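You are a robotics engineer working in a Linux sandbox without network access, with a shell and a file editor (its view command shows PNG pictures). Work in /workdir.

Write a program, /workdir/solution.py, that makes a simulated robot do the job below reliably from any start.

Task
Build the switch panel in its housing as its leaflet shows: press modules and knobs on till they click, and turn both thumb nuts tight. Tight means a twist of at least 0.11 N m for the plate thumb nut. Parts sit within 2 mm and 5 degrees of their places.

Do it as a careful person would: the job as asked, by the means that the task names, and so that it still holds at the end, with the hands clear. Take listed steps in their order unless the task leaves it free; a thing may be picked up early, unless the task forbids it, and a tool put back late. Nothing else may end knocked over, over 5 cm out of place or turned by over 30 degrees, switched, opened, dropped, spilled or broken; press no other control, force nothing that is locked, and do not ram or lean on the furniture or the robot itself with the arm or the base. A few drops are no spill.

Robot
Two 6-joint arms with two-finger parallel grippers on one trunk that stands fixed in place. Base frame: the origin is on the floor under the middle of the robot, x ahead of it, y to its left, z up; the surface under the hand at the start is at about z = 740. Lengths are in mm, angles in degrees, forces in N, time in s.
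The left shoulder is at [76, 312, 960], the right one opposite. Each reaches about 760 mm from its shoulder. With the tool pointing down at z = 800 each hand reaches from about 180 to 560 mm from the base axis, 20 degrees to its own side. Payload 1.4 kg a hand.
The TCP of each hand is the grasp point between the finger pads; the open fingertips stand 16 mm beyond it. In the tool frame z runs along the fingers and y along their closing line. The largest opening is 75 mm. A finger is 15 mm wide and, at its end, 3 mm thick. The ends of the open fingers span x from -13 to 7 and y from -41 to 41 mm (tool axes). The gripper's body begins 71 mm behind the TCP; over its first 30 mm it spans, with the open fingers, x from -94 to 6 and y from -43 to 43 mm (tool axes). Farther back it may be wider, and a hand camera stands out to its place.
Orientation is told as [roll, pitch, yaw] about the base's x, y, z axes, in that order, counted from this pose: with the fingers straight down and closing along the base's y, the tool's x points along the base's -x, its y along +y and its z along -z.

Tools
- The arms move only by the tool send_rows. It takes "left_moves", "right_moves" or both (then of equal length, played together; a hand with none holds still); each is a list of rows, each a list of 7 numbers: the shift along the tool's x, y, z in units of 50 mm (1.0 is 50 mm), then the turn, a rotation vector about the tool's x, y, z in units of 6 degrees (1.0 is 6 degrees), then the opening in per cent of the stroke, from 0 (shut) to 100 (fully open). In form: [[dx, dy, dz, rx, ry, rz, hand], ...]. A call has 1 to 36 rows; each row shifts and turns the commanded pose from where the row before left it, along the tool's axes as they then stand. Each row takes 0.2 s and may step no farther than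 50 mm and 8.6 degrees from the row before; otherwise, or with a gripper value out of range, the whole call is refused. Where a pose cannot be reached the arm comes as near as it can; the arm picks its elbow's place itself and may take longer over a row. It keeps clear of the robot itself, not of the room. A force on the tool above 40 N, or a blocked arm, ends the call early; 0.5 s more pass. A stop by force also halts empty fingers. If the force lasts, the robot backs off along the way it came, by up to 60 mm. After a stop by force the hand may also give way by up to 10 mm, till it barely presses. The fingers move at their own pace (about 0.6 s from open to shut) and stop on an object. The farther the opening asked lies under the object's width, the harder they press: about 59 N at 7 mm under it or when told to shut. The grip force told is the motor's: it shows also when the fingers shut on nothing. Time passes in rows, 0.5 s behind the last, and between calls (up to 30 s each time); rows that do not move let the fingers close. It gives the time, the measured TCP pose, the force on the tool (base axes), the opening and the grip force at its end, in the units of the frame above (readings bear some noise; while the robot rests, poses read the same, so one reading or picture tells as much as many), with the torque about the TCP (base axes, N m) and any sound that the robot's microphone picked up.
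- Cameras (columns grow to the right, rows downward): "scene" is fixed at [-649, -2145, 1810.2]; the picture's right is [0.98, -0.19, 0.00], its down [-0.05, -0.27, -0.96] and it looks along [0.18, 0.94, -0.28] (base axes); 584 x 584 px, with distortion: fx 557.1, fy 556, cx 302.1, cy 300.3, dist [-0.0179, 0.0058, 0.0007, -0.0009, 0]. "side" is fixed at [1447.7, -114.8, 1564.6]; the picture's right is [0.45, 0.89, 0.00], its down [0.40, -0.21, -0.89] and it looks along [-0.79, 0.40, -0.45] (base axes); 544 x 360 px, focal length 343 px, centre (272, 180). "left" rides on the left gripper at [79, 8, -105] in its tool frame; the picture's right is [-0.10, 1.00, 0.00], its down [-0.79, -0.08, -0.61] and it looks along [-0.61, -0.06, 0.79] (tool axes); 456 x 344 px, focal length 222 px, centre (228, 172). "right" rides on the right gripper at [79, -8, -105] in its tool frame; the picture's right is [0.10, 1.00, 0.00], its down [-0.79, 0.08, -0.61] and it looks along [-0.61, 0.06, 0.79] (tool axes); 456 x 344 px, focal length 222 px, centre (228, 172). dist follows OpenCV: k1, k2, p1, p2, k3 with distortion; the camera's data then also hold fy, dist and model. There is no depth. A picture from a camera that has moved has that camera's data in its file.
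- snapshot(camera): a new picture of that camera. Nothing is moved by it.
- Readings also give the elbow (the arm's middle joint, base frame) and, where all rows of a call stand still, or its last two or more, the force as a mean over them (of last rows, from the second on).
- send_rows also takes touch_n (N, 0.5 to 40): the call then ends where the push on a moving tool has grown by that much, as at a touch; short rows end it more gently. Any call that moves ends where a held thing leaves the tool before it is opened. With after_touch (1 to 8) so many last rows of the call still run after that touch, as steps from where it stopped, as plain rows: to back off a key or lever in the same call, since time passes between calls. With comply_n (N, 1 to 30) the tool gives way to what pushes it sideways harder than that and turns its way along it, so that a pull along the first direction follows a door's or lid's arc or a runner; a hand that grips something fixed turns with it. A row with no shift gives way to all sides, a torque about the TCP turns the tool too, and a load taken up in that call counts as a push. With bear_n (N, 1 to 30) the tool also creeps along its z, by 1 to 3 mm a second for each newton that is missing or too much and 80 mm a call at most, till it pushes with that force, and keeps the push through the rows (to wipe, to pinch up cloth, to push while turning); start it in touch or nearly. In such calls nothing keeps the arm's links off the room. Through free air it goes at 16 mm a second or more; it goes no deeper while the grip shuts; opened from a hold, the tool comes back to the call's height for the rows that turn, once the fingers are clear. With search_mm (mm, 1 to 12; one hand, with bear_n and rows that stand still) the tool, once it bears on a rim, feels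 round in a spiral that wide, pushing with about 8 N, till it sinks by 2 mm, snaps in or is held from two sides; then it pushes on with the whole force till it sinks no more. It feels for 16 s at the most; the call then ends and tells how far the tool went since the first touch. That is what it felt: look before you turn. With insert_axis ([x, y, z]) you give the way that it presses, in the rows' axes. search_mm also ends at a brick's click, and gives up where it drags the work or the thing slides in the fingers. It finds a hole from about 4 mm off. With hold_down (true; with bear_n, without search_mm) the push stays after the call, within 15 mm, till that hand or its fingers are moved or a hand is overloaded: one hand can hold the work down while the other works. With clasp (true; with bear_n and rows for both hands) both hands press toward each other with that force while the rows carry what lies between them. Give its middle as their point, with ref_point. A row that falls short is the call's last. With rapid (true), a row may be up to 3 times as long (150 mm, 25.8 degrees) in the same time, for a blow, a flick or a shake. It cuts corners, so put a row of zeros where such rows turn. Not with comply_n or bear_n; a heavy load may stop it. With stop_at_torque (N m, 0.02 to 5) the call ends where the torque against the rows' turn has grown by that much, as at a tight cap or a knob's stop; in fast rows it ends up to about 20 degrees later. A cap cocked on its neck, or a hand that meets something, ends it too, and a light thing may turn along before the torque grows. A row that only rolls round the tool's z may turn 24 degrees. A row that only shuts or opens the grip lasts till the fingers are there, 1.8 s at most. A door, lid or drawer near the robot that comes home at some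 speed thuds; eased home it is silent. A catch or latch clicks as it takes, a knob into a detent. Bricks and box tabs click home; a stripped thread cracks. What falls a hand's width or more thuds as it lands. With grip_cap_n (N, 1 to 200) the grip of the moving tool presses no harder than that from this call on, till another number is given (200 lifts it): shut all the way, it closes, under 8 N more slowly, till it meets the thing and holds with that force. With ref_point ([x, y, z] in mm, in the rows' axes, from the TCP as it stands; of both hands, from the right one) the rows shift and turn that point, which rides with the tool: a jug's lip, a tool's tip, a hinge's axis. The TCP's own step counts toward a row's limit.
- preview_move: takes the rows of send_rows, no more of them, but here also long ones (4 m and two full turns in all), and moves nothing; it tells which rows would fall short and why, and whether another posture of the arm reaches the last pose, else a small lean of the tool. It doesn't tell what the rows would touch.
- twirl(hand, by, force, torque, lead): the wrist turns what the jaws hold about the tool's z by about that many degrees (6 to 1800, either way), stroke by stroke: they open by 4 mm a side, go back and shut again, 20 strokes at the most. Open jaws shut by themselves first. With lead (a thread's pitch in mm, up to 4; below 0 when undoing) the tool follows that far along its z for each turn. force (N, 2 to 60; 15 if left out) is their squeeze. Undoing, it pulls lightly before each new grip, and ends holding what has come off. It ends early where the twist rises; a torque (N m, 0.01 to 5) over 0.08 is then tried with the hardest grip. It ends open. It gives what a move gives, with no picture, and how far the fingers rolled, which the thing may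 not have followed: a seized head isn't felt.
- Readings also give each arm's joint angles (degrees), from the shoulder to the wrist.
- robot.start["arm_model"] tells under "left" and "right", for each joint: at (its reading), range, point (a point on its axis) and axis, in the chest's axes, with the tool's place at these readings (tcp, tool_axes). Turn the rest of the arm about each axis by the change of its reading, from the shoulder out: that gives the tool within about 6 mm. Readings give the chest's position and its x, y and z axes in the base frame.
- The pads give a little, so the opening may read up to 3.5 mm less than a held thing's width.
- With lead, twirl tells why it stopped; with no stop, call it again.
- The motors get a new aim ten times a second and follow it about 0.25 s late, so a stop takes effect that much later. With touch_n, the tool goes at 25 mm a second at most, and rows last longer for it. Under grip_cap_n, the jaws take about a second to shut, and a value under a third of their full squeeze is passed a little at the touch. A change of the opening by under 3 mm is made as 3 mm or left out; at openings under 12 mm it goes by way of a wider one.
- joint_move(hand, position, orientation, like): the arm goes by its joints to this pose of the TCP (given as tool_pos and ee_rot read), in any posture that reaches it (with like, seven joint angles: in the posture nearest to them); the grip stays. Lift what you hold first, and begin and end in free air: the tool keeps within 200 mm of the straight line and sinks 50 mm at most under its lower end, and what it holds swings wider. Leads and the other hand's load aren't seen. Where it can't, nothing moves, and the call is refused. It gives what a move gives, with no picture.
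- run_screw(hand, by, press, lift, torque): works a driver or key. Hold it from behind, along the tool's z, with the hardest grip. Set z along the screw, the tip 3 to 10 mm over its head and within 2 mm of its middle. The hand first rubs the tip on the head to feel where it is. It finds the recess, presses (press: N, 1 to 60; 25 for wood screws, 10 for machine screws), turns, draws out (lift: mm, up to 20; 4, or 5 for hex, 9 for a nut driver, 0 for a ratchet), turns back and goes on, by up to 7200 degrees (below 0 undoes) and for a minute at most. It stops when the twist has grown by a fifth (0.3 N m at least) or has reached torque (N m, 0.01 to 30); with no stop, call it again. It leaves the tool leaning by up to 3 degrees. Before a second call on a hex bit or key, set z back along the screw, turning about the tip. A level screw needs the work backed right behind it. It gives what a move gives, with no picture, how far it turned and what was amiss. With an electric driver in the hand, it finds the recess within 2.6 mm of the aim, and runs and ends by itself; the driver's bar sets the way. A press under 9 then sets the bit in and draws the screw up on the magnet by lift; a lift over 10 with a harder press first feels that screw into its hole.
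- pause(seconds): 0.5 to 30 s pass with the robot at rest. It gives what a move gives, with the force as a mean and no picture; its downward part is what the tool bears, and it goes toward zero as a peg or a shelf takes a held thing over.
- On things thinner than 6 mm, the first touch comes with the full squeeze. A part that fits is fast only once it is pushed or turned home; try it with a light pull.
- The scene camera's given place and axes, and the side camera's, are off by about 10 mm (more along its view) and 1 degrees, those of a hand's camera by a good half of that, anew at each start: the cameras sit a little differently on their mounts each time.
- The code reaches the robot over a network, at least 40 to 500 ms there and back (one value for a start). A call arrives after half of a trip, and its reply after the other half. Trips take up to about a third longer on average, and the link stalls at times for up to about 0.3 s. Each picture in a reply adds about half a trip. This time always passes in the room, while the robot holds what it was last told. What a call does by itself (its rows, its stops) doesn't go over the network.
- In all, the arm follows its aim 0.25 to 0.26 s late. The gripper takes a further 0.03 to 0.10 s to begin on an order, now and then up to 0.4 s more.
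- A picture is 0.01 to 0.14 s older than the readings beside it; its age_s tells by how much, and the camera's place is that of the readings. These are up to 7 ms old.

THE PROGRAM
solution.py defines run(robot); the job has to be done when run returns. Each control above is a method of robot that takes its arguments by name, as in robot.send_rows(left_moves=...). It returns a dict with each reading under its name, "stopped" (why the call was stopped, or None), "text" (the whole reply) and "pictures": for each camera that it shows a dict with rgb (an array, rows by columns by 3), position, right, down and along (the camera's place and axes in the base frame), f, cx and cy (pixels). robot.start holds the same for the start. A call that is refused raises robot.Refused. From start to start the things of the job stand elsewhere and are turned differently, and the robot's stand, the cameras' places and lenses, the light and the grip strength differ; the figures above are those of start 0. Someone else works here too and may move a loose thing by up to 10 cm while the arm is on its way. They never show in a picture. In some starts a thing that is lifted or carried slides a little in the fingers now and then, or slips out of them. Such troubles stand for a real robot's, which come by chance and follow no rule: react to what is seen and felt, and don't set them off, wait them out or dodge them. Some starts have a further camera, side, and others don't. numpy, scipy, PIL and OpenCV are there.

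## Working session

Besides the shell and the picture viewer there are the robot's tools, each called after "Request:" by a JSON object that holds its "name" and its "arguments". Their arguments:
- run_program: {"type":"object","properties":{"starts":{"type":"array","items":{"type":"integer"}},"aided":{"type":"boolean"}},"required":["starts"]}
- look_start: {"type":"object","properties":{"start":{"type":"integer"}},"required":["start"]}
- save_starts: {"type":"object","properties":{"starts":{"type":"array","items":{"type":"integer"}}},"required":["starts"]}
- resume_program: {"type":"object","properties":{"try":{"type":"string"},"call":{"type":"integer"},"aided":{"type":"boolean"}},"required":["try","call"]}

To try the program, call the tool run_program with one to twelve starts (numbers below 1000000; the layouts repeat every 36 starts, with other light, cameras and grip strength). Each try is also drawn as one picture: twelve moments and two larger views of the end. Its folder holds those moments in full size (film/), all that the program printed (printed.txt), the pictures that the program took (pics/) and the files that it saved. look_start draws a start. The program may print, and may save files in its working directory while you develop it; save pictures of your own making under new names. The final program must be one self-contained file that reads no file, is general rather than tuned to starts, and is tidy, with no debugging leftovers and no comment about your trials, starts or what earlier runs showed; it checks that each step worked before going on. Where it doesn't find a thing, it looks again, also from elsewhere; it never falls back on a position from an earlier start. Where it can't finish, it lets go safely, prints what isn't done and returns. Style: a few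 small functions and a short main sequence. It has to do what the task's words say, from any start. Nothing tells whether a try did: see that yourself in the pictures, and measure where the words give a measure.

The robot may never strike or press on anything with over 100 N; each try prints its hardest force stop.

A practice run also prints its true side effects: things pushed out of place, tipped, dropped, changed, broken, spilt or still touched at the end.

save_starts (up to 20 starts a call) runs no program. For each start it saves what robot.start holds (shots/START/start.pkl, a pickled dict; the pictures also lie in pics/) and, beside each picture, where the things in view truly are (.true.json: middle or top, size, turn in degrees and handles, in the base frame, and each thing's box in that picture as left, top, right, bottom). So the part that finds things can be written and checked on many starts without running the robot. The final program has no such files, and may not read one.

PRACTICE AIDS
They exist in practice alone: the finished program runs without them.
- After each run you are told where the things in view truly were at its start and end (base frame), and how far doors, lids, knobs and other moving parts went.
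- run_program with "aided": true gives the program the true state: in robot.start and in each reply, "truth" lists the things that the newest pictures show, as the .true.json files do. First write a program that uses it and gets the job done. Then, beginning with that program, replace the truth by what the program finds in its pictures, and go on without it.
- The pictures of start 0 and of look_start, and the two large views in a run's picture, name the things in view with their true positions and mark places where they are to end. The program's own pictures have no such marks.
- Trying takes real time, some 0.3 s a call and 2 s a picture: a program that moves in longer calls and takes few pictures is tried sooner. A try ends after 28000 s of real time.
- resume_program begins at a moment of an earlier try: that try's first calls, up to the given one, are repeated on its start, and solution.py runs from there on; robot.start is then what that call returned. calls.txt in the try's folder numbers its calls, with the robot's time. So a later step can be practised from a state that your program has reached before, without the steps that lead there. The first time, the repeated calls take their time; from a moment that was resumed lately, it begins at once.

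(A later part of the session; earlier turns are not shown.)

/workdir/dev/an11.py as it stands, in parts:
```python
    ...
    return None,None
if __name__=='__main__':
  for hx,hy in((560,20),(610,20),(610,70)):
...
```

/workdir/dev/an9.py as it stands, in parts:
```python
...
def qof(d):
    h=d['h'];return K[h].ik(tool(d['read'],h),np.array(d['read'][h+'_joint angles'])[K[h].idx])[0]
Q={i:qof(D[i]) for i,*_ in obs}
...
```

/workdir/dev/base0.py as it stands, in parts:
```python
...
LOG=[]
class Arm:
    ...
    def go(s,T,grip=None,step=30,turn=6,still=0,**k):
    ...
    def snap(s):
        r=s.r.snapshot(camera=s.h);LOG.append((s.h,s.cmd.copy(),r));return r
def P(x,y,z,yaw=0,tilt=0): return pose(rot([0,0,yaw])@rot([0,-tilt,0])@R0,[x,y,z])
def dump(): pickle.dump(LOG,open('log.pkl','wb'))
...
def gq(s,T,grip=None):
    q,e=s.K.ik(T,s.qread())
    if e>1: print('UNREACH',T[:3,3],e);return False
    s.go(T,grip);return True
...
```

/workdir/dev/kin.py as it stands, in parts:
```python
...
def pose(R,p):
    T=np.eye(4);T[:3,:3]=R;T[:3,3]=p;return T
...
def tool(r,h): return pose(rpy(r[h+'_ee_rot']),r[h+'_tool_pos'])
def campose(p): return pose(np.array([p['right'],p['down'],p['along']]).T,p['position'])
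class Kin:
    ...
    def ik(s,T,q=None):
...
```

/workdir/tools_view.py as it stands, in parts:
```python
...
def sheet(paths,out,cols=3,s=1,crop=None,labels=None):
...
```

Request:
{"name": "run_program", "arguments": {"starts": [0]}}

```text
start 0: the program ran to its end; ended at 71 s after 58 calls; force stops 1, the hardest at 45 N; side effects: none; picture: runs/009_start0/film.png
truly, at the start (base frame, mm): brass cover plate middle [590.0, -185.0, 760.0], turned -90.0 degrees; black dimmer module middle [630.0, 231.0, 764.0], turned -81.0 degrees; white switch module middle [404.0, 245.0, 760.0], turned -94.0 degrees; blue dimmer module middle [402.0, 132.0, 764.0], turned -121.0 degrees; red switch module middle [545.0, 242.0, 760.0], turned -122.0 degrees; yellow dimmer module middle [505.0, 175.0, 764.0], turned -99.0 degrees; green switch module middle [471.0, 237.0, 760.0], turned -83.0 degrees; plate thumb nut middle [415.0, -9.0, 755.0], turned -91.0 degrees; plate thumb nut middle [425.0, -58.0, 755.0], turned -94.0 degrees; black dimmer knob middle [425.0, -110.0, 756.0], turned -90.0 degrees; blue dimmer knob middle [425.0, -162.0, 756.0], turned -90.0 degrees; yellow dimmer knob middle [425.0, -214.0, 756.0], turned -90.0 degrees; water pipe leaflet middle [420.0, 696.0, 873.0], turned 180.0 degrees
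truly, at the end (base frame, mm): brass cover plate middle [590.0, -185.0, 760.0], turned -90.0 degrees; black dimmer module middle [630.0, 231.0, 764.0], turned -81.0 degrees; white switch module middle [404.0, 245.0, 760.0], turned -94.0 degrees; blue dimmer module middle [402.0, 132.0, 764.0], turned -121.0 degrees; red switch module middle [545.0, 242.0, 760.0], turned -122.0 degrees; yellow dimmer module middle [505.0, 175.0, 764.0], turned -99.0 degrees; green switch module middle [471.0, 237.0, 760.0], turned -83.0 degrees; plate thumb nut middle [425.0, -58.0, 755.0], turned -94.0 degrees; black dimmer knob middle [425.0, -110.0, 756.0], turned -90.0 degrees; blue dimmer knob middle [425.0, -162.0, 756.0], turned -90.0 degrees; yellow dimmer knob middle [425.0, -214.0, 756.0], turned -90.0 degrees; dead bolt middle [600.0, -506.0, 748.0], turned -90.0 degrees; brass lock lever middle [525.0, -530.0, 757.0], turned -90.0 degrees; black lock lever middle [470.0, -530.0, 757.0], turned -90.0 degrees; latch bolt middle [661.0, -525.0, 748.0], turned -90.0 degrees; copper lock lever middle [415.0, -530.0, 757.0], turned -90.0 degrees
567.8, -370.7, 751.3] [-0.6, -31.0, -0.1] [-0.5, -0.9, 6.4] [0.01, 0.11, -0.04]
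## 30 725 [567.8, -370.7, 750.9] [-0.6, -31.0, -0.1] [-4.9, 0.9, 10.3] [-0.05, 0.14, -0.01]
## 30 715 [567.7, -371.5, 750.3] [-0.6, -31.0, -0.2] [-7.1, 0.8, 15.6] [-0.09, 0.11, -0.04]
## 50 825 [564.7, -371.2, 836.3] [-1.6, -50.6, 1.1] [0.5, 1.0, 4.1] [-0.03, 0.15, -0.03]
## 50 815 [564.6, -371.5, 825.4] [-1.6, -50.5, 1.1] [1.3, -0.1, 3.1] [-0.04, 0.15, -0.03]
## 50 805 [565.3, -371.5, 814.5] [-1.6, -50.6, 1.1] [0.7, 0.2, 4.2] [-0.1, 0.15, -0.02]
## 50 795 [565.1, -371.5, 804.4] [-1.5, -50.5, 1.0] [0.9, 1.0, 2.9] [-0.06, 0.12, 0.01]
## 50 785 [565.9, -371.2, 794.6] [-1.4, -50.6, 0.9] [0.6, 0.4, 3.4] [-0.05, 0.16, -0.01]
## 50 775 [564.7, -370.9, 784.5] [-1.4, -50.6, 0.9] [0.9, -0.4, 3.8] [-0.03, 0.15, -0.01]
## 50 765 [564.3, -371.3, 772.8] [-1.3, -50.5, 0.9] [0.5, 0.2, 3.0] [0.0, 0.11, -0.01]
## 50 755 [564.1, -371.2, 763.7] [-1.3, -50.5, 0.8] [0.2, -0.8, 2.9] [-0.08, 0.14, -0.02]
## 50 745 [562.2, -370.8, 750.8] [-1.2, -50.0, 0.7] [-0.3, 0.7, 3.5] [-0.06, 0.17, -0.03]
## 50 735 [563.7, -371.1, 746.6] [-1.4, -50.6, 0.9] [-4.3, 1.3, 7.1] [-0.06, 0.12, -0.04]
## 50 725 [568.0, -372.1, 745.5] [-1.7, -52.1, 1.2] [-7.8, 1.0, 9.1] [-0.1, 0.1, -0.05]
## 50 715 [571.7, -372.7, 744.9] [-2.0, -53.3, 1.4] [-12.7, 2.9, 17.2] [-0.14, 1.28, -0.01]
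## 60 825 [563.9, -369.7, 833.1] [-1.8, -60.3, 1.5] [0.1, 0.2, 3.9] [-0.1, 0.14, -0.07]
## 60 815 [564.0, -369.9, 823.2] [-1.9, -60.3, 1.5] [1.3, 0.3, 3.5] [-0.05, 0.16, -0.04]
## 60 805 [563.0, -369.5, 814.0] [-1.7, -60.3, 1.4] [0.9, -0.6, 4.8] [-0.05, 0.14, -0.03]
## 60 795 [562.7, -369.9, 803.5] [-1.7, -60.3, 1.3] [1.1, 1.2, 2.8] [-0.06, 0.13, -0.04]
## 60 785 [561.8, -369.7, 792.1] [-1.6, -60.0, 1.2] [0.3, 1.1, 3.1] [-0.09, 0.14, -0.04]
## 60 775 [560.5, -369.8, 779.7] [-1.5, -59.7, 1.1] [-1.5, 1.0, 3.6] [-0.04, 0.14, -0.04]
## 60 765 [559.2, -369.8, 768.9] [-1.4, -59.6, 1.0] [-2.7, 1.0, 4.0] [-0.09, 0.15, -0.04]
## 60 755 [557.9, -369.6, 761.4] [-1.3, -59.3, 0.9] [-5.5, 1.1, 9.2] [-0.08, 1.21, -0.02]
## 60 745 [557.9, -369.8, 761.0] [-1.3, -59.3, 0.9] [-9.4, 2.2, 17.5] [-0.02, 2.39, -0.05]
## 60 735 [557.9, -370.0, 760.6] [-1.2, -59.3, 0.8] [-15.5, 3.5, 29.9] [-0.01, 4.61, -0.01]
## 60 725 [558.3, -369.8, 759.7] [-1.0, -58.7, 0.6] [1.4, 0.3, 3.1] [0.05, 1.29, -0.08]
## 70 825 [562.1, -369.8, 867.4] [-3.3, -69.6, 2.6] [1.2, 0.2, 3.6] [-0.05, 0.13, -0.04]
## 80 825 [560.4, -368.0, 862.5] [-5.6, -78.9, 5.0] [-0.3, 1.0, 3.4] [-0.01, 0.15, -0.07]
```

```bash
cd /workdir/dev; cat > e7.py <<'E'
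def run(robot):
    R=Arm(robot,'right');L=Arm(robot,'left');rng=np.random.default_rng(1)
    pl=[t for t in robot.start['truth'] if 'cover plate' in t['name']]
    sx,sy=(pl[0]['centre'][0]-590,pl[0]['centre'][1]+185) if pl else (0,0)
    sx=50*round(sx/50);sy=50*round(sy/50)
    try:
        LOG.append(('start',None,robot.start))
        R.go(P(300,-330,950,0,0))
        for p in [(330,230,960,0,5),(430,260,960,0,28),(420,120,930,-25,15)]:
            if L.gq(P(*p)): L.snap()
        for x,y,z,yaw,t in [(-80,40,900,-20,15),(-40,20,870,-45,25),(-20,60,860,10,30),(0,0,850,0,40),(30,-30,850,0,50),(-34,30,840,0,35),(-30,-40,850,-20,40),(-50,30,880,-70,35),(0,60,840,-40,35),(-60,90,900,-40,10),(-90,0,900,20,35),(0,0,850,0,40)]:
            if L.gq(P(560+sx+x,20+sy+y,z,yaw,t)): L.snap()
        mods=[t for t in robot.start['truth'] if 'module' in t['name']]
        for t in mods:
            T=P(*t['centre'][:2],783,t['yaw']+90,40)@pose(np.eye(3),[-10,0,-45]);T[2,3]+=15
            if L.gq(P(*T[:2,3],880,t['yaw']+90,40)) and L.gq(T): L.snap();L.gq(P(*T[:2,3],880,t['yaw']+90,40))
        L.go(P(330,330,950,0,0))
        for p in [(420,-100,930,25,15),(380,-120,880,0,0)]:
            if R.gq(P(*p)): R.snap()
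        for x,y,z,yaw,t in [(-80,-40,900,20,15),(-40,-40,870,45,30),(-20,-60,860,-10,35),(-10,-10,850,0,45),(0,-60,840,20,35),(-50,-30,880,70,40),(-60,-90,900,40,10),(0,-205,840,0,35),(-60,-205,870,0,20),(-160,-60,830,20,30),(-160,-150,830,20,30),(-160,-220,830,0,30)]:
            if R.gq(P(560+sx+x,20+sy+y,z,yaw,t)): R.snap()
    finally: dump()
E
cat kin.py base0.py e7.py | sed "s/^        print(s.h,'t'.*$//" > ../solution.py
```

```text
(no output)
```

Request:
{"name": "run_program", "arguments": {"starts": [3,40,61,79,122], "aided": true}}

```text
start 3: the program ran to its end; ended at 72 s after 72 calls; force stops 0; side effects: none; picture: runs/010_start3/film.png
truly, at the start (base frame, mm): brass cover plate middle [640.0, -185.0, 760.0], turned -90.0 degrees; black dimmer module middle [714.0, 146.0, 764.0], turned -99.0 degrees; white switch module middle [523.0, 314.0, 760.0], turned -58.0 degrees; blue dimmer module middle [461.0, 56.0, 764.0], turned -53.0 degrees; red switch module middle [589.0, 207.0, 760.0], turned -92.0 degrees; yellow dimmer module middle [540.0, 134.0, 764.0], turned -86.0 degrees; green switch module middle [452.0, 243.0, 760.0], turned -95.0 degrees; plate thumb nut middle [475.0, -6.0, 755.0], turned -90.0 degrees; plate thumb nut middle [473.0, -43.0, 755.0], turned -77.0 degrees; black dimmer knob middle [475.0, -110.0, 756.0], turned -96.0 degrees; blue dimmer knob middle [475.0, -162.0, 756.0], turned -90.0 degrees; yellow dimmer knob middle [475.0, -214.0, 756.0], turned -90.0 degrees
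truly, at the end (base frame, mm): brass cover plate middle [640.0, -185.0, 760.0], turned -90.0 degrees; black dimmer module middle [714.0, 146.0, 764.0], turned -99.0 degrees; white switch module middle [523.0, 314.0, 760.0], turned -58.0 degrees; blue dimmer module middle [461.0, 56.0, 764.0], turned -53.0 degrees; red switch module middle [589.0, 207.0, 760.0], turned -92.0 degrees; yellow dimmer module middle [540.0, 134.0, 764.0], turned -86.0 degrees; green switch module middle [452.0, 243.0, 760.0], turned -95.0 degrees; plate thumb nut middle [475.0, -6.0, 755.0], turned -90.0 degrees; plate thumb nut middle [473.0, -43.0, 755.0], turned -77.0 degrees; black dimmer knob middle [475.0, -110.0, 756.0], turned -96.0 degrees; blue dimmer knob middle [475.0, -162.0, 756.0], turned -90.0 degrees; yellow dimmer knob middle [475.0, -214.0, 756.0], turned -90.0 degrees; copper lock lever middle [465.0, -530.0, 757.0], turned -90.0 degrees; black lock lever middle [520.0, -530.0, 757.0], turned -90.0 degrees; dead bolt middle [650.0, -506.0, 748.0], turned -90.0 degrees; brass lock lever middle [575.0, -530.0, 757.0], turned -90.0 degrees
UNREACH [530.  60. 900.] 4.77468082510879
UNREACH [550. 110. 900.] 14.20724214925709
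UNREACH [693.   149.33 880.  ] 9.88792626169089
UNREACH [530. -20. 900.] 18.824698004610163
UNREACH [550. -70. 900.] 27.06804773483487

start 40: the program ran to its end; ended at 110 s after 80 calls; force stops 0; side effects: none; picture: runs/010_start40/film.png
truly, at the start (base frame, mm): brass cover plate middle [590.0, -135.0, 760.0], turned -90.0 degrees; black dimmer module middle [642.0, 184.0, 764.0], turned -125.0 degrees; white switch module middle [449.0, 378.0, 760.0], turned -59.0 degrees; blue dimmer module middle [371.0, 105.0, 764.0], turned -100.0 degrees; red switch module middle [602.0, 324.0, 760.0], turned -122.0 degrees; yellow dimmer module middle [479.0, 193.0, 764.0], turned -66.0 degrees; green switch module middle [376.0, 254.0, 760.0], turned -67.0 degrees; plate thumb nut middle [425.0, 44.0, 755.0], turned -90.0 degrees; plate thumb nut middle [422.0, 9.0, 755.0], turned -93.0 degrees; black dimmer knob middle [429.0, -33.0, 756.0], turned -94.0 degrees; blue dimmer knob middle [428.0, -77.0, 756.0], turned -82.0 degrees; yellow dimmer knob middle [418.0, -129.0, 756.0], turned -88.0 degrees; water pipe leaflet middle [420.0, 746.0, 873.0], turned 180.0 degrees; copper lock lever middle [415.0, -480.0, 757.0], turned -90.0 degrees
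truly, at the end (base frame, mm): brass cover plate middle [590.0, -135.0, 760.0], turned -90.0 degrees; black dimmer module middle [642.0, 184.0, 764.0], turned -125.0 degrees; white switch module middle [449.0, 378.0, 760.0], turned -59.0 degrees; blue dimmer module middle [336.0, 153.0, 764.0], turned -103.0 degrees; red switch module middle [602.0, 324.0, 760.0], turned -122.0 degrees; yellow dimmer module middle [479.0, 193.0, 764.0], turned -66.0 degrees; green switch module middle [376.0, 254.0, 760.0], turned -67.0 degrees; plate thumb nut middle [425.0, 44.0, 755.0], turned -90.0 degrees; plate thumb nut middle [422.0, 9.0, 755.0], turned -93.0 degrees; black dimmer knob middle [429.0, -33.0, 756.0], turned -94.0 degrees; blue dimmer knob middle [428.0, -77.0, 756.0], turned -82.0 degrees; yellow dimmer knob middle [418.0, -129.0, 756.0], turned -88.0 degrees; copper lock lever middle [415.0, -480.0, 757.0], turned -90.0 degrees; black lock lever middle [470.0, -480.0, 757.0], turned -90.0 degrees; dead bolt middle [600.0, -456.0, 748.0], turned -90.0 degrees; brass lock lever middle [525.0, -480.0, 757.0], turned -90.0 degrees
UNREACH [480.  30. 900.] 9.927090824421887
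UNREACH [500. -20. 900.] 15.243567739291674

start 61: the program ran to its end; ended at 106 s after 70 calls; force stops 0; side effects: none; picture: runs/010_start61/film.png
truly, at the start (base frame, mm): brass cover plate middle [640.0, -135.0, 760.0], turned -90.0 degrees; black dimmer module middle [694.0, 284.0, 764.0], turned -92.0 degrees; white switch module middle [518.0, 342.0, 760.0], turned -107.0 degrees; blue dimmer module middle [480.0, 115.0, 764.0], turned -67.0 degrees; red switch module middle [599.0, 391.0, 760.0], turned -71.0 degrees; yellow dimmer module middle [557.0, 232.0, 764.0], turned -79.0 degrees; green switch module middle [472.0, 266.0, 760.0], turned -69.0 degrees; plate thumb nut middle [475.0, 30.0, 755.0], turned -93.0 degrees; plate thumb nut middle [481.0, -22.0, 755.0], turned -87.0 degrees; black dimmer knob middle [475.0, -60.0, 756.0], turned -90.0 degrees; blue dimmer knob middle [475.0, -112.0, 756.0], turned -90.0 degrees; yellow dimmer knob middle [475.0, -164.0, 756.0], turned -90.0 degrees; water pipe leaflet middle [470.0, 746.0, 873.0], turned -180.0 degrees
truly, at the end (base frame, mm): brass cover plate middle [640.0, -135.0, 760.0], turned -90.0 degrees; black dimmer module middle [694.0, 284.0, 764.0], turned -92.0 degrees; white switch module middle [518.0, 342.0, 760.0], turned -107.0 degrees; blue dimmer module middle [390.0, 92.0, 764.0], turned -68.0 degrees; red switch module middle [599.0, 391.0, 760.0], turned -71.0 degrees; yellow dimmer module middle [557.0, 232.0, 764.0], turned -79.0 degrees; green switch module middle [472.0, 266.0, 760.0], turned -69.0 degrees; plate thumb nut middle [475.0, 30.0, 755.0], turned -93.0 degrees; plate thumb nut middle [481.0, -22.0, 755.0], turned -87.0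 degrees; black dimmer knob middle [475.0, -60.0, 756.0], turned -90.0 degrees; blue dimmer knob middle [475.0, -112.0, 756.0], turned -90.0 degrees; yellow dimmer knob middle [475.0, -164.0, 756.0], turned -90.0 degrees; copper lock lever middle [465.0, -480.0, 757.0], turned -90.0 degrees; black lock lever middle [520.0, -480.0, 757.0], turned -90.0 degrees; dead bolt middle [650.0, -455.0, 748.0], turned -90.0 degrees; brass lock lever middle [575.0, -480.0, 757.0], turned -90.0 degrees
UNREACH [550. 160. 900.] 7.3415289979710545
UNREACH [530.  30. 900.] 38.02879714140973
UNREACH [570.  30. 870.] 8.051985012885156
UNREACH [590.  10. 860.] 12.442994484560844
UNREACH [600.  60. 850.] 5.397263778862369
UNREACH [610.  10. 840.] 4.220984964311597
UNREACH [550. -20. 900.] 48.846902367173385

start 79: the program ran to its end; ended at 89 s after 84 calls; force stops 0; side effects: none; picture: runs/010_start79/film.png
truly, at the start (base frame, mm): brass cover plate middle [590.0, -185.0, 760.0], turned -90.0 degrees; black dimmer module middle [543.0, 224.0, 764.0], turned -87.0 degrees; white switch module middle [369.0, 218.0, 760.0], turned -100.0 degrees; blue dimmer module middle [383.0, 112.0, 764.0], turned -76.0 degrees; red switch module middle [695.0, 259.0, 760.0], turned -73.0 degrees; yellow dimmer module middle [470.0, 172.0, 764.0], turned -129.0 degrees; green switch module middle [584.0, 169.0, 760.0], turned -81.0 degrees; plate thumb nut middle [421.0, -17.0, 755.0], turned -81.0 degrees; plate thumb nut middle [425.0, -58.0, 755.0], turned -90.0 degrees; black dimmer knob middle [425.0, -110.0, 756.0], turned -90.0 degrees; blue dimmer knob middle [425.0, -162.0, 756.0], turned -90.0 degrees; yellow dimmer knob middle [431.0, -226.0, 756.0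], turned -82.0 degrees; water pipe leaflet middle [420.0, 696.0, 873.0], turned -180.0 degrees
truly, at the end (base frame, mm): brass cover plate middle [590.0, -185.0, 760.0], turned -90.0 degrees; black dimmer module middle [543.0, 224.0, 764.0], turned -87.0 degrees; white switch module middle [369.0, 218.0, 760.0], turned -100.0 degrees; blue dimmer module middle [383.0, 112.0, 764.0], turned -76.0 degrees; red switch module middle [695.0, 259.0, 760.0], turned -73.0 degrees; yellow dimmer module middle [470.0, 172.0, 764.0], turned -129.0 degrees; green switch module middle [584.0, 169.0, 760.0], turned -81.0 degrees; plate thumb nut middle [421.0, -17.0, 755.0], turned -81.0 degrees; plate thumb nut middle [425.0, -58.0, 755.0], turned -90.0 degrees; black dimmer knob middle [425.0, -110.0, 756.0], turned -90.0 degrees; blue dimmer knob middle [425.0, -162.0, 756.0], turned -90.0 degrees; yellow dimmer knob middle [431.0, -226.0, 756.0], turned -82.0 degrees; copper lock lever middle [415.0, -530.0, 757.0], turned -90.0 degrees; black lock lever middle [470.0, -530.0, 757.0], turned -90.0 degrees; dead bolt middle [600.0, -505.0, 748.0], turned -90.0 degrees; brass lock lever middle [525.0, -530.0, 757.0], turned -90.0 degrees

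start 122: the program ran to its end; ended at 89 s after 84 calls; force stops 0; side effects: none; picture: runs/010_start122/film.png
truly, at the start (base frame, mm): brass cover plate middle [590.0, -185.0, 760.0], turned -90.0 degrees; black dimmer module middle [658.0, 244.0, 764.0], turned -61.0 degrees; white switch module middle [444.0, 314.0, 760.0], turned -62.0 degrees; blue dimmer module middle [451.0, 171.0, 764.0], turned -125.0 degrees; red switch module middle [647.0, 328.0, 760.0], turned -124.0 degrees; yellow dimmer module middle [582.0, 165.0, 764.0], turned -103.0 degrees; green switch module middle [428.0, 238.0, 760.0], turned -62.0 degrees; plate thumb nut middle [418.0, -24.0, 755.0], turned -90.0 degrees; plate thumb nut middle [424.0, -72.0, 755.0], turned -88.0 degrees; black dimmer knob middle [425.0, -110.0, 756.0], turned -90.0 degrees; blue dimmer knob middle [425.0, -162.0, 756.0], turned -90.0 degrees; yellow dimmer knob middle [425.0, -214.0, 756.0], turned -90.0 degrees; water pipe leaflet middle [420.0, 696.0, 873.0], turned 180.0 degrees
truly, at the end (base frame, mm): brass cover plate middle [590.0, -185.0, 760.0], turned -90.0 degrees; black dimmer module middle [658.0, 244.0, 764.0], turned -61.0 degrees; white switch module middle [444.0, 314.0, 760.0], turned -62.0 degrees; blue dimmer module middle [451.0, 171.0, 764.0], turned -125.0 degrees; red switch module middle [647.0, 328.0, 760.0], turned -124.0 degrees; yellow dimmer module middle [582.0, 165.0, 764.0], turned -103.0 degrees; green switch module middle [428.0, 238.0, 760.0], turned -62.0 degrees; plate thumb nut middle [418.0, -24.0, 755.0], turned -90.0 degrees; plate thumb nut middle [424.0, -72.0, 755.0], turned -88.0 degrees; black dimmer knob middle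 [425.0, -110.0, 756.0], turned -90.0 degrees; blue dimmer knob middle [425.0, -162.0, 756.0], turned -90.0 degrees; yellow dimmer knob middle [425.0, -214.0, 756.0], turned -90.0 degrees; copper lock lever middle [415.0, -530.0, 757.0], turned -90.0 degrees; black lock lever middle [470.0, -530.0, 757.0], turned -90.0 degrees; dead bolt middle [600.0, -506.0, 748.0], turned -90.0 degrees; brass lock lever middle [525.0, -530.0, 757.0], turned -90.0 degrees
```

```bash
cd /workdir/dev; cat > data.py <<'E'
import pickle,sys,cv2,numpy as np
sys.path.insert(0,'..');from tools_view import sheet
def load(run):
    L=pickle.load(open(f'../runs/{run}/log.pkl','rb'));out=[];st=L[0][2];last=st
    for h,T,r in L[1:]:
        if 'time' in r: last=r
        if r['pictures']: out.append(dict(h=h,pic=r['pictures'][h],read=last,truth=r.get('truth'),cmd=T))
    return st,out
def upright(rgb): return cv2.rotate(rgb[:,:,::-1].copy(),cv2.ROTATE_180)
RUNS=['010_start%d'%s for s in(3,40,61,79,122)]
E
python3 - <<'E'
from data import *
ims=[]
for r in RUNS[:4]:
    st,D=load(r);k=[i for i,d in enumerate(D) if d['h']=='right'][0]
    ims+=[upright(D[i]['pic']['rgb']) for i in(0,1,k-2,k+1)]
sheet(ims,'../v/a.png',4)
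E
```

```text
(no output)
```

View /workdir/v/a.png

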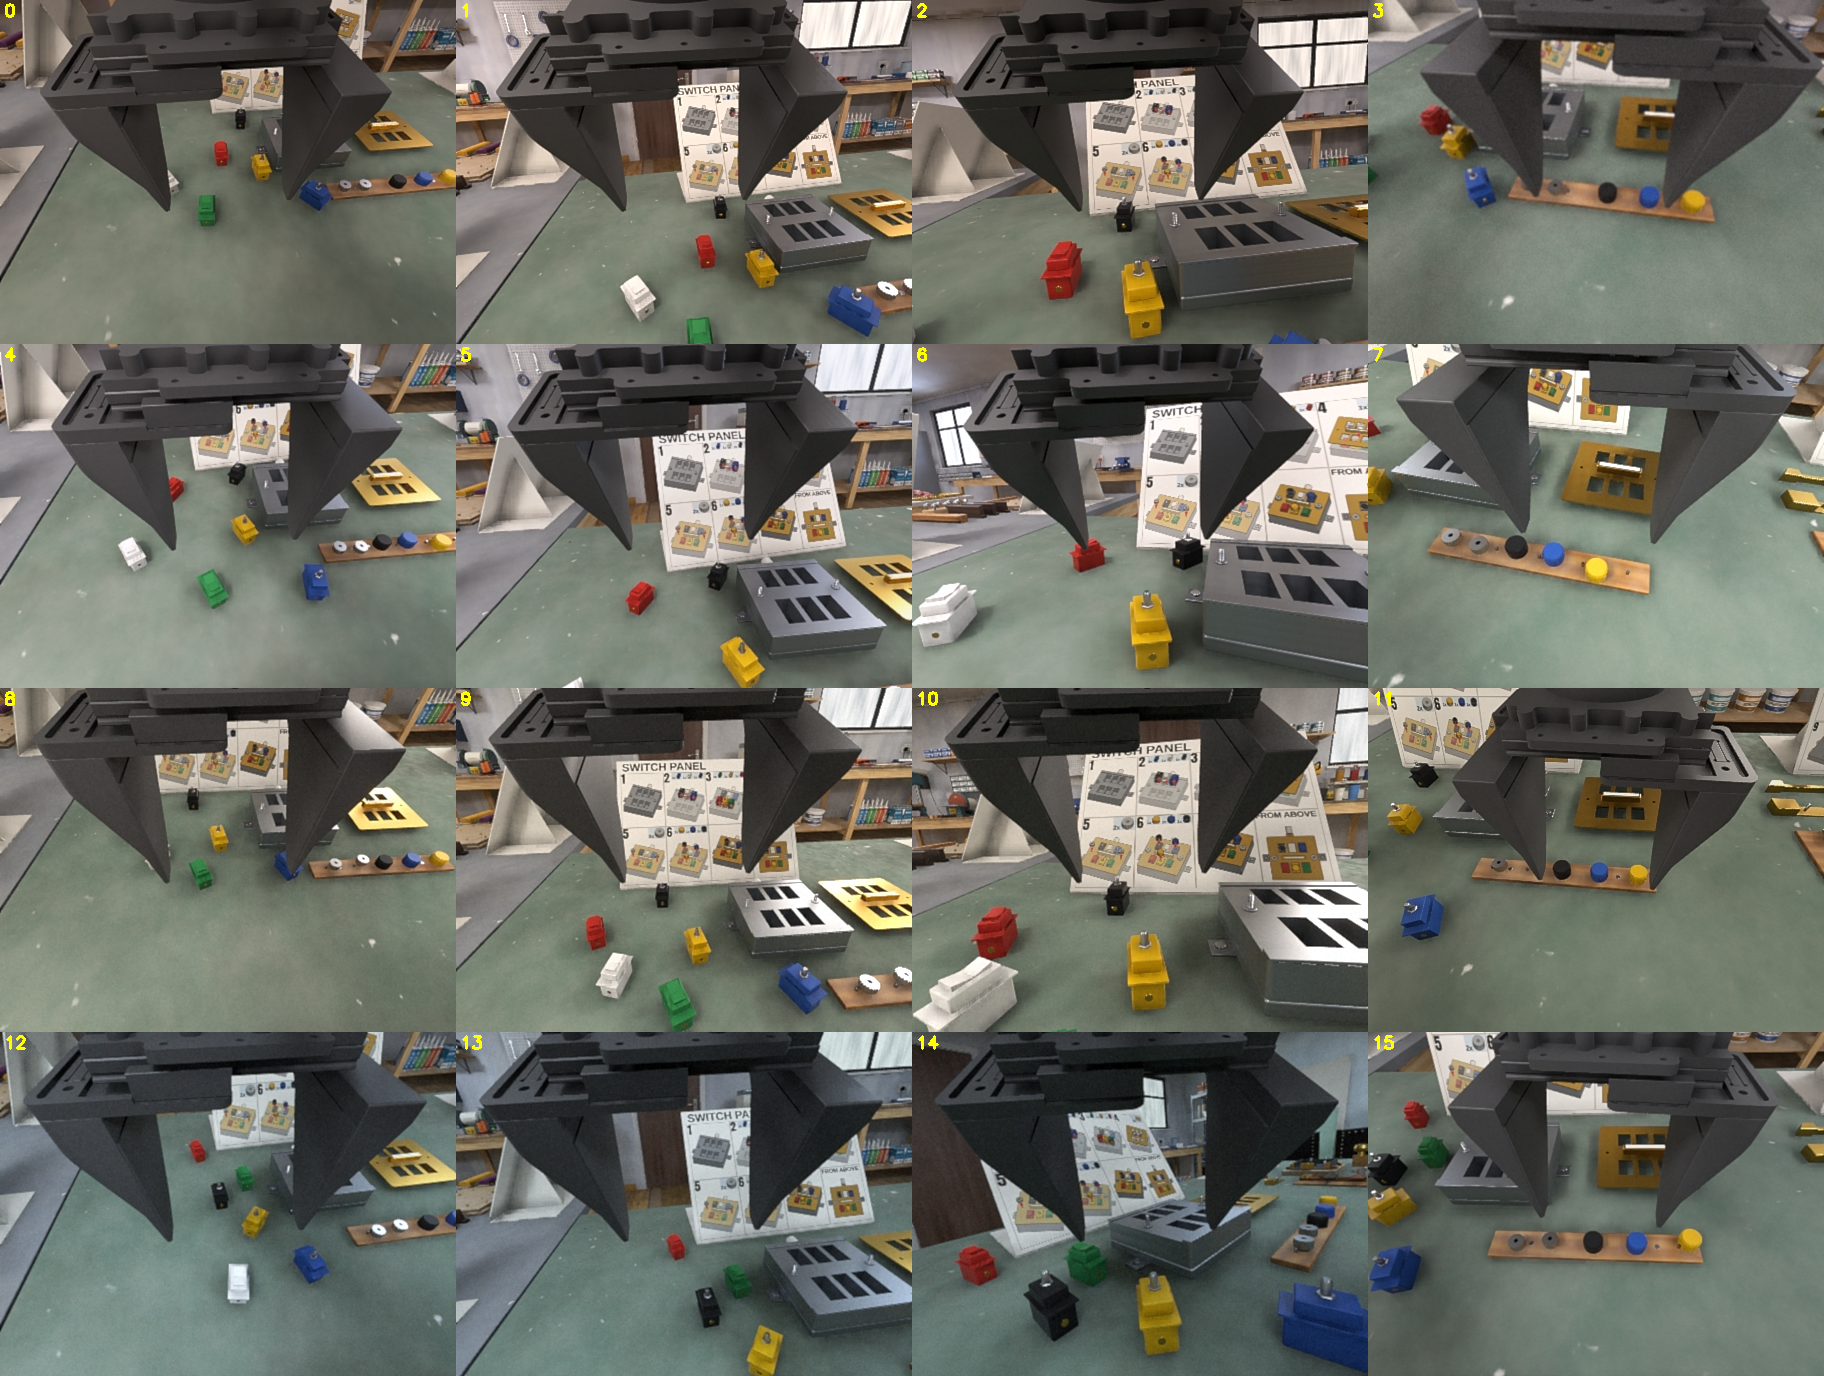

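```bash
mkdir -p /workdir/src; cd /workdir/src; cat > a_geom.py <<'E'
"""Builds the switch panel: modules, cover plate, thumb nuts and knobs.

Lengths are in mm, angles in degrees, poses are 4 x 4 matrices in the base frame.
"""
import cv2
import numpy as np
from numpy.linalg import inv, norm
from scipy.optimize import least_squares
from scipy.spatial.transform import Rotation

BENCH = 740.0
DOWN = np.diag([-1.0, 1.0, -1.0])


class Failed(Exception):
    """A step that could not be finished."""


# ---------------------------------------------------------------- geometry

def rot(vector):
    return Rotation.from_rotvec(np.radians(vector)).as_matrix()


def rotvec(R):
    return np.degrees(Rotation.from_matrix(R).as_rotvec())


def pose(p=(0, 0, 0), R=np.eye(3)):
    T = np.eye(4)
    T[:3, :3], T[:3, 3] = R, p
    return T


def upright(p, yaw=0.0):
    return pose(p, rot([0, 0, yaw]))


def hand_at(p, yaw=0.0, lean=0.0):
    """Tool pose whose fingers point down and forward by lean, closing level."""
    return pose(p, rot([0, 0, yaw]) @ rot([0, -lean, 0]) @ DOWN)


def moved(T, shift=(0, 0, 0), turn=(0, 0, 0)):
    """T shifted and turned on the spot, along and about the base axes."""
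    return pose(T[:3, 3] + shift, rot(turn) @ T[:3, :3])


def gap(A, B):
    """The shift and turn that take B to A."""
    return np.r_[A[:3, 3] - B[:3, 3], rotvec(A[:3, :3] @ B[:3, :3].T)]


def apply(T, X):
    return np.asarray(X) @ T[:3, :3].T + T[:3, 3]


def yaw_of(T):
    return np.degrees(np.arctan2(-T[0, 1], T[1, 1]))


def tilt_of(T):
    return np.degrees(np.arccos(np.clip(T[2, 2], -1, 1)))


def grid(*axes):
    return np.stack(np.meshgrid(*axes, indexing="ij"), -1).reshape(-1, len(axes))


def span(reach, step):
    return np.arange(-(reach // step), reach // step + 1) * step


E
cat > b_edges.py <<'E'
# ---------------------------------------------------------------- edge models
# An edge model has one row a sample: point, tangent, and which side is brighter (0: either).

def line(a, b, side=0, n=5, margin=0.15):
    a, b = np.array(a, float), np.array(b, float)
    t = np.linspace(margin, 1 - margin, n)[:, None]
    return np.c_[a + (b - a) * t, np.tile((b - a) / norm(b - a), (n, 1)), np.full(n, side)]


def rectangle(x, y, length, width, z, side=0, n=5):
    c = [(x + i * length / 2, y + j * width / 2, z) for i, j in ((1, 1), (-1, 1), (-1, -1), (1, -1))]
    return np.vstack([line(c[i - 1], c[i], side, n) for i in range(4)])


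def circle(x, y, radius, z, side=0, n=16):
    a = np.arange(n) * 2 * np.pi / n
    return np.c_[x + radius * np.cos(a), y + radius * np.sin(a), np.full(n, z),
                 -np.sin(a), np.cos(a), 0 * a, np.full(n, side)]


def in_sight(eye, X, boxes):
    """Which points no box (x, y, length, width, bottom, top) hides from the eye."""
    seen, ray = np.ones(len(X), bool), eye - X + 1e-9
    for x, y, length, width, z0, z1 in boxes:
        a = (np.array([x - length / 2, y - width / 2, z0]) + 0.05 - X) / ray
        b = (np.array([x + length / 2, y + width / 2, z1]) - 0.05 - X) / ray
        seen &= np.maximum(np.minimum(a, b).max(1), 0) >= np.maximum(a, b).min(1)
    return seen


def box_edges(box):
    x, y, length, width, z0, z1 = box
    posts = [line((x + i * length / 2, y + j * width / 2, z0), (x + i * length / 2, y + j * width / 2, z1), 0, 4, 0.25)
             for i in (-1, 1) for j in (-1, 1)]
    return np.vstack([rectangle(x, y, length, width, z, 0, 6) for z in (z0, z1)] + posts)


def cylinder_edges(eye, x, y, r0, r1, z0, z1, n=24):
    """Top rim, near half of the foot and the two flanks of an upright cylinder or cone."""
    toward = np.array([eye[0] - x, eye[1] - y])
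    distance = norm(toward)
    toward = toward / distance
    foot = circle(x, y, r0, z0, 0, n)
    out = [circle(x, y, r1, z1, 0, n), foot[(foot[:, :2] - [x, y]) @ toward > 0.25 * r0]]
    c = np.clip((r0 - (r0 - r1) * (eye[2] - z0) / (z1 - z0)) / distance, -0.99, 0.99)
    for s in (-1, 1):
        d = c * toward + s * np.sqrt(1 - c * c) * np.array([-toward[1], toward[0]])
        out.append(line(np.r_[[x, y] + r0 * d, z0], np.r_[[x, y] + r1 * d, z1], 0, 6, 0.2))
    return np.vstack(out)


FINGER = np.array([(5.36, 2.64, 15.43), (5.4, 7.5, -12.0), (5.5, 23.76, -51.05), (4.82, 0.02, 15.03),
                   (-5.88, 0.12, 15.27), (-18.98, 0.22, 1.11), (-47.76, 2.17, -31.23)])


def finger_corners(width, side):
    return (FINGER + [0, width / 2, 0]) * [1, side, 1]


def finger_edges(width):
    out = []
    for s in (1, -1):
        c = finger_corners(width, s)
        out += [line(c[i], c[j], -s, n) for i, j, n in ((0, 1, 6), (1, 2, 10), (4, 3, 4), (5, 4, 6), (6, 5, 6))]
        out.append(line(c[3], c[0], -s, 3, 0.4))
    return np.vstack(out)


E
cat > c_view.py <<'E'
# ---------------------------------------------------------------- pictures

class View:
    """One picture of a hand camera, with the true pose of that camera."""

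    def __init__(self, picture, cam, mount=None, width=None):
        self.rgb = np.float32(picture["rgb"])
        self.f, self.centre = picture["f"], np.array([picture["cx"], picture["cy"]])
        self.size = np.array(self.rgb.shape[1::-1])
        self.cam = cam
        self.hidden = np.zeros(self.rgb.shape[:2], np.uint8)
        if mount is not None:
            self.hide_gripper(cam @ inv(mount), width)
        self.log = np.log(self.rgb + 25) * 60

    def hide(self, corners, margin=2):
        hull = cv2.convexHull(np.int32(np.clip(self.project(corners), -3000, 3000) + 0.5))
        cv2.fillConvexPoly(self.hidden, hull, 1)
        cv2.polylines(self.hidden, [hull], True, 1, 2 * margin)

    def hide_gripper(self, tool, width):
        for s in (1, -1):
            c = finger_corners(width, s)
            self.hide(apply(tool, c[[0, 1, 3, 4, 5]]))
            self.hide(apply(tool, np.vstack([c[[1, 2, 5, 6]], c[[2, 2, 6]] + [(0, 9 * s, -18), (-40, 9 * s, -18), (-20, 0, -30)]])))
        self.hide(apply(tool, grid([5, -95], [-46, 46], [-62, -90])))

    def project(self, X):
        Y = (X - self.cam[:3, 3]) @ self.cam[:3, :3]
        return Y[..., :2] / np.maximum(Y[..., 2:], 1) * self.f + self.centre

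    def on_level(self, uv, z):
        """Where the rays through these pixels meet the level z."""
        uv = np.asarray(uv, float)
        ray = np.concatenate([(uv - self.centre) / self.f, np.ones_like(uv[..., :1])], -1) @ self.cam[:3, :3].T
        return self.cam[:3, 3] + ray * (z - self.cam[2, 3]) / np.minimum(ray[..., 2:], -1e-3)

    def pixels(self, uv):
        i = np.int32(np.clip(uv + 0.5, 0, self.size - 1))
        return i[..., 1], i[..., 0]

    def shows(self, uv):
        return (uv > 2).all(-1) & (uv < self.size - 3).all(-1) & (self.hidden[self.pixels(uv)] == 0)

    def outline(self, T, edges):
        """Pixels, tangents and normals of an edge model at the pose T."""
        uv = self.project(apply(T, edges[:, :3]))
        t = self.project(apply(T, edges[:, :3] + 0.1 * edges[:, 3:6])) - uv
        t /= norm(t, axis=1)[:, None] + 1e-12
        return uv, t, np.c_[-t[:, 1], t[:, 0]]

    def edges_of(self, T, model):
        return model(apply(inv(T), self.cam[:3, 3]))

    def sweep(self, T, model, shifts, yaws=(0,), blur=1.3, keep=1):
        """The shifts and yaws of T that lay the model on the strongest edges, best first."""
        smooth = cv2.GaussianBlur(self.log, (0, 0), blur)
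        gx, gy = (cv2.Sobel(smooth, cv2.CV_32F, *d, scale=blur / 8) for d in ((1, 0), (0, 1)))
        found = []
        for yaw in yaws:
            A = moved(T, turn=(0, 0, yaw))
            edges = self.edges_of(A, model)[::2]
            n = self.outline(A, edges)[2]
            scores = []
            for part in np.array_split(shifts, len(shifts) // 4000 + 1):
                uv = self.project(apply(A, edges[:, :3]) + part[:, None])
                i = self.pixels(uv)
                g = gx[i] * n[:, :1] + gy[i] * n[:, 1:]
                g = np.where(edges[:, 6], g.mean(-1) * edges[:, 6], norm(g, axis=-1) / 1.7)
                scores.append((np.tanh(g / 7) * self.shows(uv)).mean(1))
            scores = np.concatenate(scores)
            for _ in range(keep):
                k = scores.argmax()
                found.append((scores[k], moved(A, shifts[k])))
                scores[norm(shifts - shifts[k], axis=1) < 8] = -1
        return [A for _, A in sorted(found, key=lambda f: -f[0])[:keep]]

    def match(self, T, edges, reach):
        """For each sample, the picture's edge within reach across it, and whether there is one."""
        uv, t, n = self.outline(T, edges)
        s = span(reach + 1, 0.5)
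        profile = 0
        for along in (-1, 0, 1):
            at = np.float32((uv + along * t)[:, None] + s[:, None] * n[:, None])
            profile = profile + cv2.remap(self.log, at, None, cv2.INTER_CUBIC, borderMode=cv2.BORDER_REPLICATE) / 3
        g, s = profile[:, 2:] - profile[:, :-2], s[1:-1]
        g = np.where(edges[:, 6:], g.mean(2) * edges[:, 6:], norm(g, axis=2) / 1.7)
        a, b, c = g[:, :-2], g[:, 1:-1], g[:, 2:]
        peak = (b >= a) & (b >= c) & (b > 1.5)
        k = np.arange(len(g)), np.argmax(peak * b * np.exp(-0.5 * (s[1:-1] / reach) ** 2), 1)
        offset = s[1:-1][k[1]] + 0.25 * (a[k] - c[k]) / np.minimum(a[k] - 2 * b[k] + c[k], -1e-6)
        shown = self.shows(uv)
        return n, np.where(peak[k] & shown, offset, np.nan), shown

    def fit(self, T, model, spread, reaches=(4, 3, 2, 2, 1.5), prior=None):
        """Refines T on the picture's edges, held to the prior by spread (mm, degrees).

        Returns the pose, the share of shown samples that lie on an edge, and their number.
        """
        prior, weight = T if prior is None else prior, 1 / np.square(spread)
        for reach in reaches:
            edges = self.edges_of(T, model)
            n, offset, shown = self.match(T, edges, reach)
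            ok = ~np.isnan(offset)
            X, offset = edges[ok, :3], offset[ok]
            uv = self.project(apply(T, X))
            J = np.array([((self.project(apply(moved(T, d[:3], d[3:]), X)) - uv) * n[ok]).sum(1)
                          for d in np.eye(6) * 0.01]).T / 0.01
            step = np.zeros(6)
            for _ in range(8):
                w = 1 / (1 + ((offset - J @ step) / (reach / 4)) ** 2) / 0.6 ** 2
                step = np.linalg.solve(J.T @ (J * w[:, None]) + np.diag(weight),
                                       J.T @ (w * offset) + weight * gap(prior, T))
            T = moved(T, step[:3], step[3:])
        hits = int((np.abs(offset - J @ step) < 0.7).sum())
        return T, hits / max(shown.sum(), 1), hits


E
cat > /workdir/dev/lib.py <<'E'
import glob,pickle,sys,time
for f in sorted(glob.glob('/workdir/src/[a-y]_*.py')): exec(compile(open(f).read(),f,'exec'))
from data import *
np.set_printoptions(precision=2,suppress=True,linewidth=190)
def drawm(view,T,model,s=2,col=(0,255,255),out=None,mask=False):
    if out is None:
        im=np.uint8(view.rgb[:,:,::-1]).copy()
        if mask: im[view.hidden>0]=im[view.hidden>0]//2+np.uint8([60,0,60])
        out=cv2.resize(im,None,fx=s,fy=s,interpolation=cv2.INTER_CUBIC)
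    if T is not None:
      for p in view.project(apply(T,view.edges_of(T,model)[:,:3])):
        if np.abs(p).max()<2000: cv2.circle(out,tuple(np.int32(((p+0.5)*s-0.5)*16)),14,col,-1,16,4)
    return out
def flip(im): return cv2.rotate(im,cv2.ROTATE_180)
def crop(view,T,model,s=4,half=40,z=15,**k):
    im=cv2.copyMakeBorder(drawm(view,T,model,s,**k),half*s,half*s,half*s,half*s,0)
    c=np.int32(np.clip(view.project(apply(T,[0,0,z])),0,view.size-1)*s)
    return flip(im[c[1]:c[1]+2*half*s,c[0]:c[0]+2*half*s])
E
sed -i 's/^def upright(rgb)/def upr(rgb)/' /workdir/dev/data.py
cd /workdir/dev; cat > an12.py <<'E'
from lib import *
import kin
def find_mount(st,h,pic=None,w=75):
    pic=st['pictures'][h];M=inv(kin.tool(st,h))@kin.campose(pic)
    v=View(pic,np.eye(4));m=lambda eye:finger_edges(w)
    T=v.sweep(inv(M),m,grid(span(14,1),span(14,1),span(21,1.5)),blur=2)[0]
    T,q,n=v.fit(T,m,[10,10,10,.4,.4,.4],(3,2,2,1.5));return inv(T),q,n
SLOTS=np.vstack([rectangle(x,y,42.4,23.4,0,1) for x in(-34,34) for y in(-31,0,31)])
hm=lambda eye:SLOTS
if __name__=='__main__':
  OUT={};ims=[]
  for run in RUNS:
    st,D=load(run);pl=[t for t in st['truth'] if 'cover' in t['name']][0]['centre'];c=np.array([pl[0]-30,pl[1]+205,781])
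    for h in('left','right'):
        M,q,n=find_mount(st,h);K=kin.Kin(st,h);obs=[];print(run,h,q,n)
        for i,d in enumerate(D):
            if d['h']!=h or norm(d['cmd'][:2,3]-c[:2])>175 or d['cmd'][2,3]<835: continue
            v=View(d['pic'],kin.tool(d['read'],h)@M,M,75)
            Ts=v.sweep(pose(c),hm,grid(span(45,3),span(36,3),span(20,4)),(-6,-3,0,3,6),keep=3)
            T,q,n=max((v.fit(T,hm,[50]*3+[6]*3) for T in Ts),key=lambda r:r[2])
            print('  ',i,round(q,2),n,gap(T,pose(c)))
            if q>.8 and n>60: obs.append((K.ik(kin.tool(d['read'],h),np.array(d['read'][h+'_joint angles'])[K.idx])[0],inv(v.cam)@T,K.ik(d['cmd'],np.array(d['read'][h+'_joint angles'])[K.idx])[0],d['read']))
            if len(obs)==2: ims.append(flip(drawm(v,T,hm,1,mask=True)))
        OUT[run,h]=(K,M,obs,c)
  pickle.dump(OUT,open('cal.pkl','wb'));sheet(ims[:8],'../v/a.png',4)
E
time python3 an12.py > /tmp/o.txt; head -52 /tmp/o.txt; grep -c . /tmp/o.txt; awk '$2<0.8' /tmp/o.txt | head -20
```

```text
010_start3 left 1.0 70
   3 1.0 110 [-10.96  23.     1.57   0.89   3.3    2.99]
   4 1.0 120 [ 3.61 17.46 -0.44  0.21  2.04  3.3 ]
   5 1.0 80 [-0.3  12.73 -2.52 -0.21  2.39  2.3 ]
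   6 1.0 57 [-1.   11.61  0.28 -0.63  2.2   2.27]
   7 1.0 120 [ 2.24 13.87 -4.18 -0.21  2.56  2.47]
   8 1.0 98 [-1.95 11.2  -5.32 -0.17  2.89  1.94]
   9 0.89 106 [-4.26 15.34 -7.26  0.74  4.23  2.27]
   10 0.93 112 [ 1.37 11.61 -6.28  0.11  3.69  3.02]
   11 1.0 120 [ 0.29 18.73 -3.9   0.32  1.78  2.17]
   12 1.0 98 [ 1.7  14.49 -1.76 -0.2   2.35  2.45]
   14 1.0 95 [ 7.27 24.13 -2.57  0.77  1.19  2.15]
   16 1.0 120 [  6.45  17.12 -11.08  -0.23   2.71   2.55]
010_start3 right 0.9142857142857143 64
   20 0.64 77 [ 2.38 11.51 -6.46 -0.95  0.93 -1.38]
   21 0.93 88 [ 2.74  8.71 -2.07 -0.74  0.94 -1.33]
   22 0.9 92 [ 3.1   9.98 -0.45 -0.46  0.72 -1.13]
   23 0.7 82 [ 2.64  9.9  -3.86 -0.65  1.22 -1.34]
   24 0.54 65 [ 1.54  8.71 -4.25 -1.34  1.61 -1.46]
010_start40 left 0.9714285714285714 68
   2 1.0 117 [ 5.81  5.7  -1.13 -0.64  0.08 -0.09]
   3 1.0 120 [ 3.23  8.6  -0.84 -0.32  0.3  -0.24]
   4 0.94 113 [-2.27  9.9  -2.15 -0.05  1.22  0.04]
   5 0.99 119 [ 1.01 10.4   0.14  0.01  0.6  -0.86]
   6 1.0 84 [-2.31  9.53 -1.66 -0.18  1.46 -0.03]
   7 1.0 60 [-5.23 10.72 -2.42  0.18  2.35 -0.67]
   8 1.0 120 [ 6.47 10.27  2.62 -0.05 -0.29  0.21]
   9 0.99 112 [ 0.53  8.35 -0.17 -0.18  0.66  0.26]
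   10 0.76 91 [ 2.65  7.   -0.07 -0.34  0.5   0.43]
   11 0.74 89 [ 0.39  7.73 -1.65 -0.02  0.65 -0.6 ]
   12 0.84 101 [ 9.91  0.35  0.82 -0.69 -1.13 -0.42]
   13 1.0 120 [-0.88  6.06 -1.48 -0.19  1.06 -1.69]
   14 0.98 97 [-1.36 12.98 -2.24 -0.05  1.25  0.94]
   15 0.63 49 [-4.55  7.69 -0.26  0.55  1.92 -0.53]
   19 1.0 113 [-1.83 10.9  -6.08  0.34  1.73 -0.23]
010_start40 right 0.9714285714285714 68
   23 0.91 109 [-2.9  20.64  8.7   3.43  0.52 -1.89]
   24 1.0 101 [ 1.26 22.89 11.93  4.27 -0.75 -0.27]
   25 1.0 101 [-5.41 19.79  5.91  4.51  0.73 -0.97]
   26 0.9 92 [ 5.84 15.47 14.13  4.12 -1.01 -2.7 ]
   27 0.87 104 [-1.41 16.19 11.78  3.35  0.57 -1.61]
010_start61 left 0.9714285714285714 68
   3 0.92 110 [ 3.81  5.9  -0.81 -0.33 -0.59 -1.01]
   4 0.88 105 [ 3.39  7.48  3.71 -0.16 -0.62  0.09]
   5 0.92 111 [-0.01  8.25  3.12 -0.   -0.2  -2.18]
   6 0.99 94 [-2.09  9.65  2.23  0.1   0.44 -0.7 ]
   7 0.99 70 [-5.2   7.85  1.79  0.03  1.25 -1.27]
   8 0.97 115 [ 6.57  9.15  6.78  0.22 -1.36 -0.47]
   9 0.98 118 [ 1.73  5.06  4.91 -0.47 -0.48 -0.6 ]
   10 0.68 81 [ 6.7   5.13  3.36 -0.3  -1.41 -0.18]
   11 0.71 85 [ 1.05  6.97  1.16  0.35 -0.95 -1.82]
   12 0.98 117 [ 2.27 -0.13  0.89 -0.57 -0.09 -2.83]
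103
   20 0.64 77 [ 2.38 11.51 -6.46 -0.95  0.93 -1.38]
   23 0.7 82 [ 2.64  9.9  -3.86 -0.65  1.22 -1.34]
   24 0.54 65 [ 1.54  8.71 -4.25 -1.34  1.61 -1.46]
   10 0.76 91 [ 2.65  7.   -0.07 -0.34  0.5   0.43]
   11 0.74 89 [ 0.39  7.73 -1.65 -0.02  0.65 -0.6 ]
   15 0.63 49 [-4.55  7.69 -0.26  0.55  1.92 -0.53]
   10 0.68 81 [ 6.7   5.13  3.36 -0.3  -1.41 -0.18]
   11 0.71 85 [ 1.05  6.97  1.16  0.35 -0.95 -1.82]
   18 0.65 62 [-1.24  5.96 -2.89  0.87  0.5  -0.84]
   10 0.69 83 [ 1.99  8.87  0.92 -0.68  1.    1.61]
   11 0.69 83 [ 0.48  8.84 -0.3  -0.71  1.27  0.57]
   12 0.78 93 [ 6.95  2.91 -0.88 -0.98 -0.19  1.19]
   28 0.78 94 [ 8.44 21.71 10.66 -1.5  -5.58  2.15]
   2 0.56 67 [21.67 -0.58  0.44 -1.4  -2.5   3.73]
   3 0.63 76 [10.5  -0.26  2.89 -2.14 -2.42  3.1 ]
   4 0.59 71 [ 4.79  1.51  3.91 -1.83 -1.44  3.5 ]
   5 0.68 80 [ 9.48  3.8   8.72 -2.72 -2.46  3.19]
   6 0.73 83 [ 3.41 -0.99  8.12 -3.33 -1.97  2.48]
   7 0.76 58 [ 0.6  -2.9   7.35 -3.9  -1.86  2.13]
   8 0.64 74 [ 6.93  2.67  9.99 -3.83 -2.19  2.73]
real	0m51.469s
user	0m48.523s
sys	0m2.834s
```

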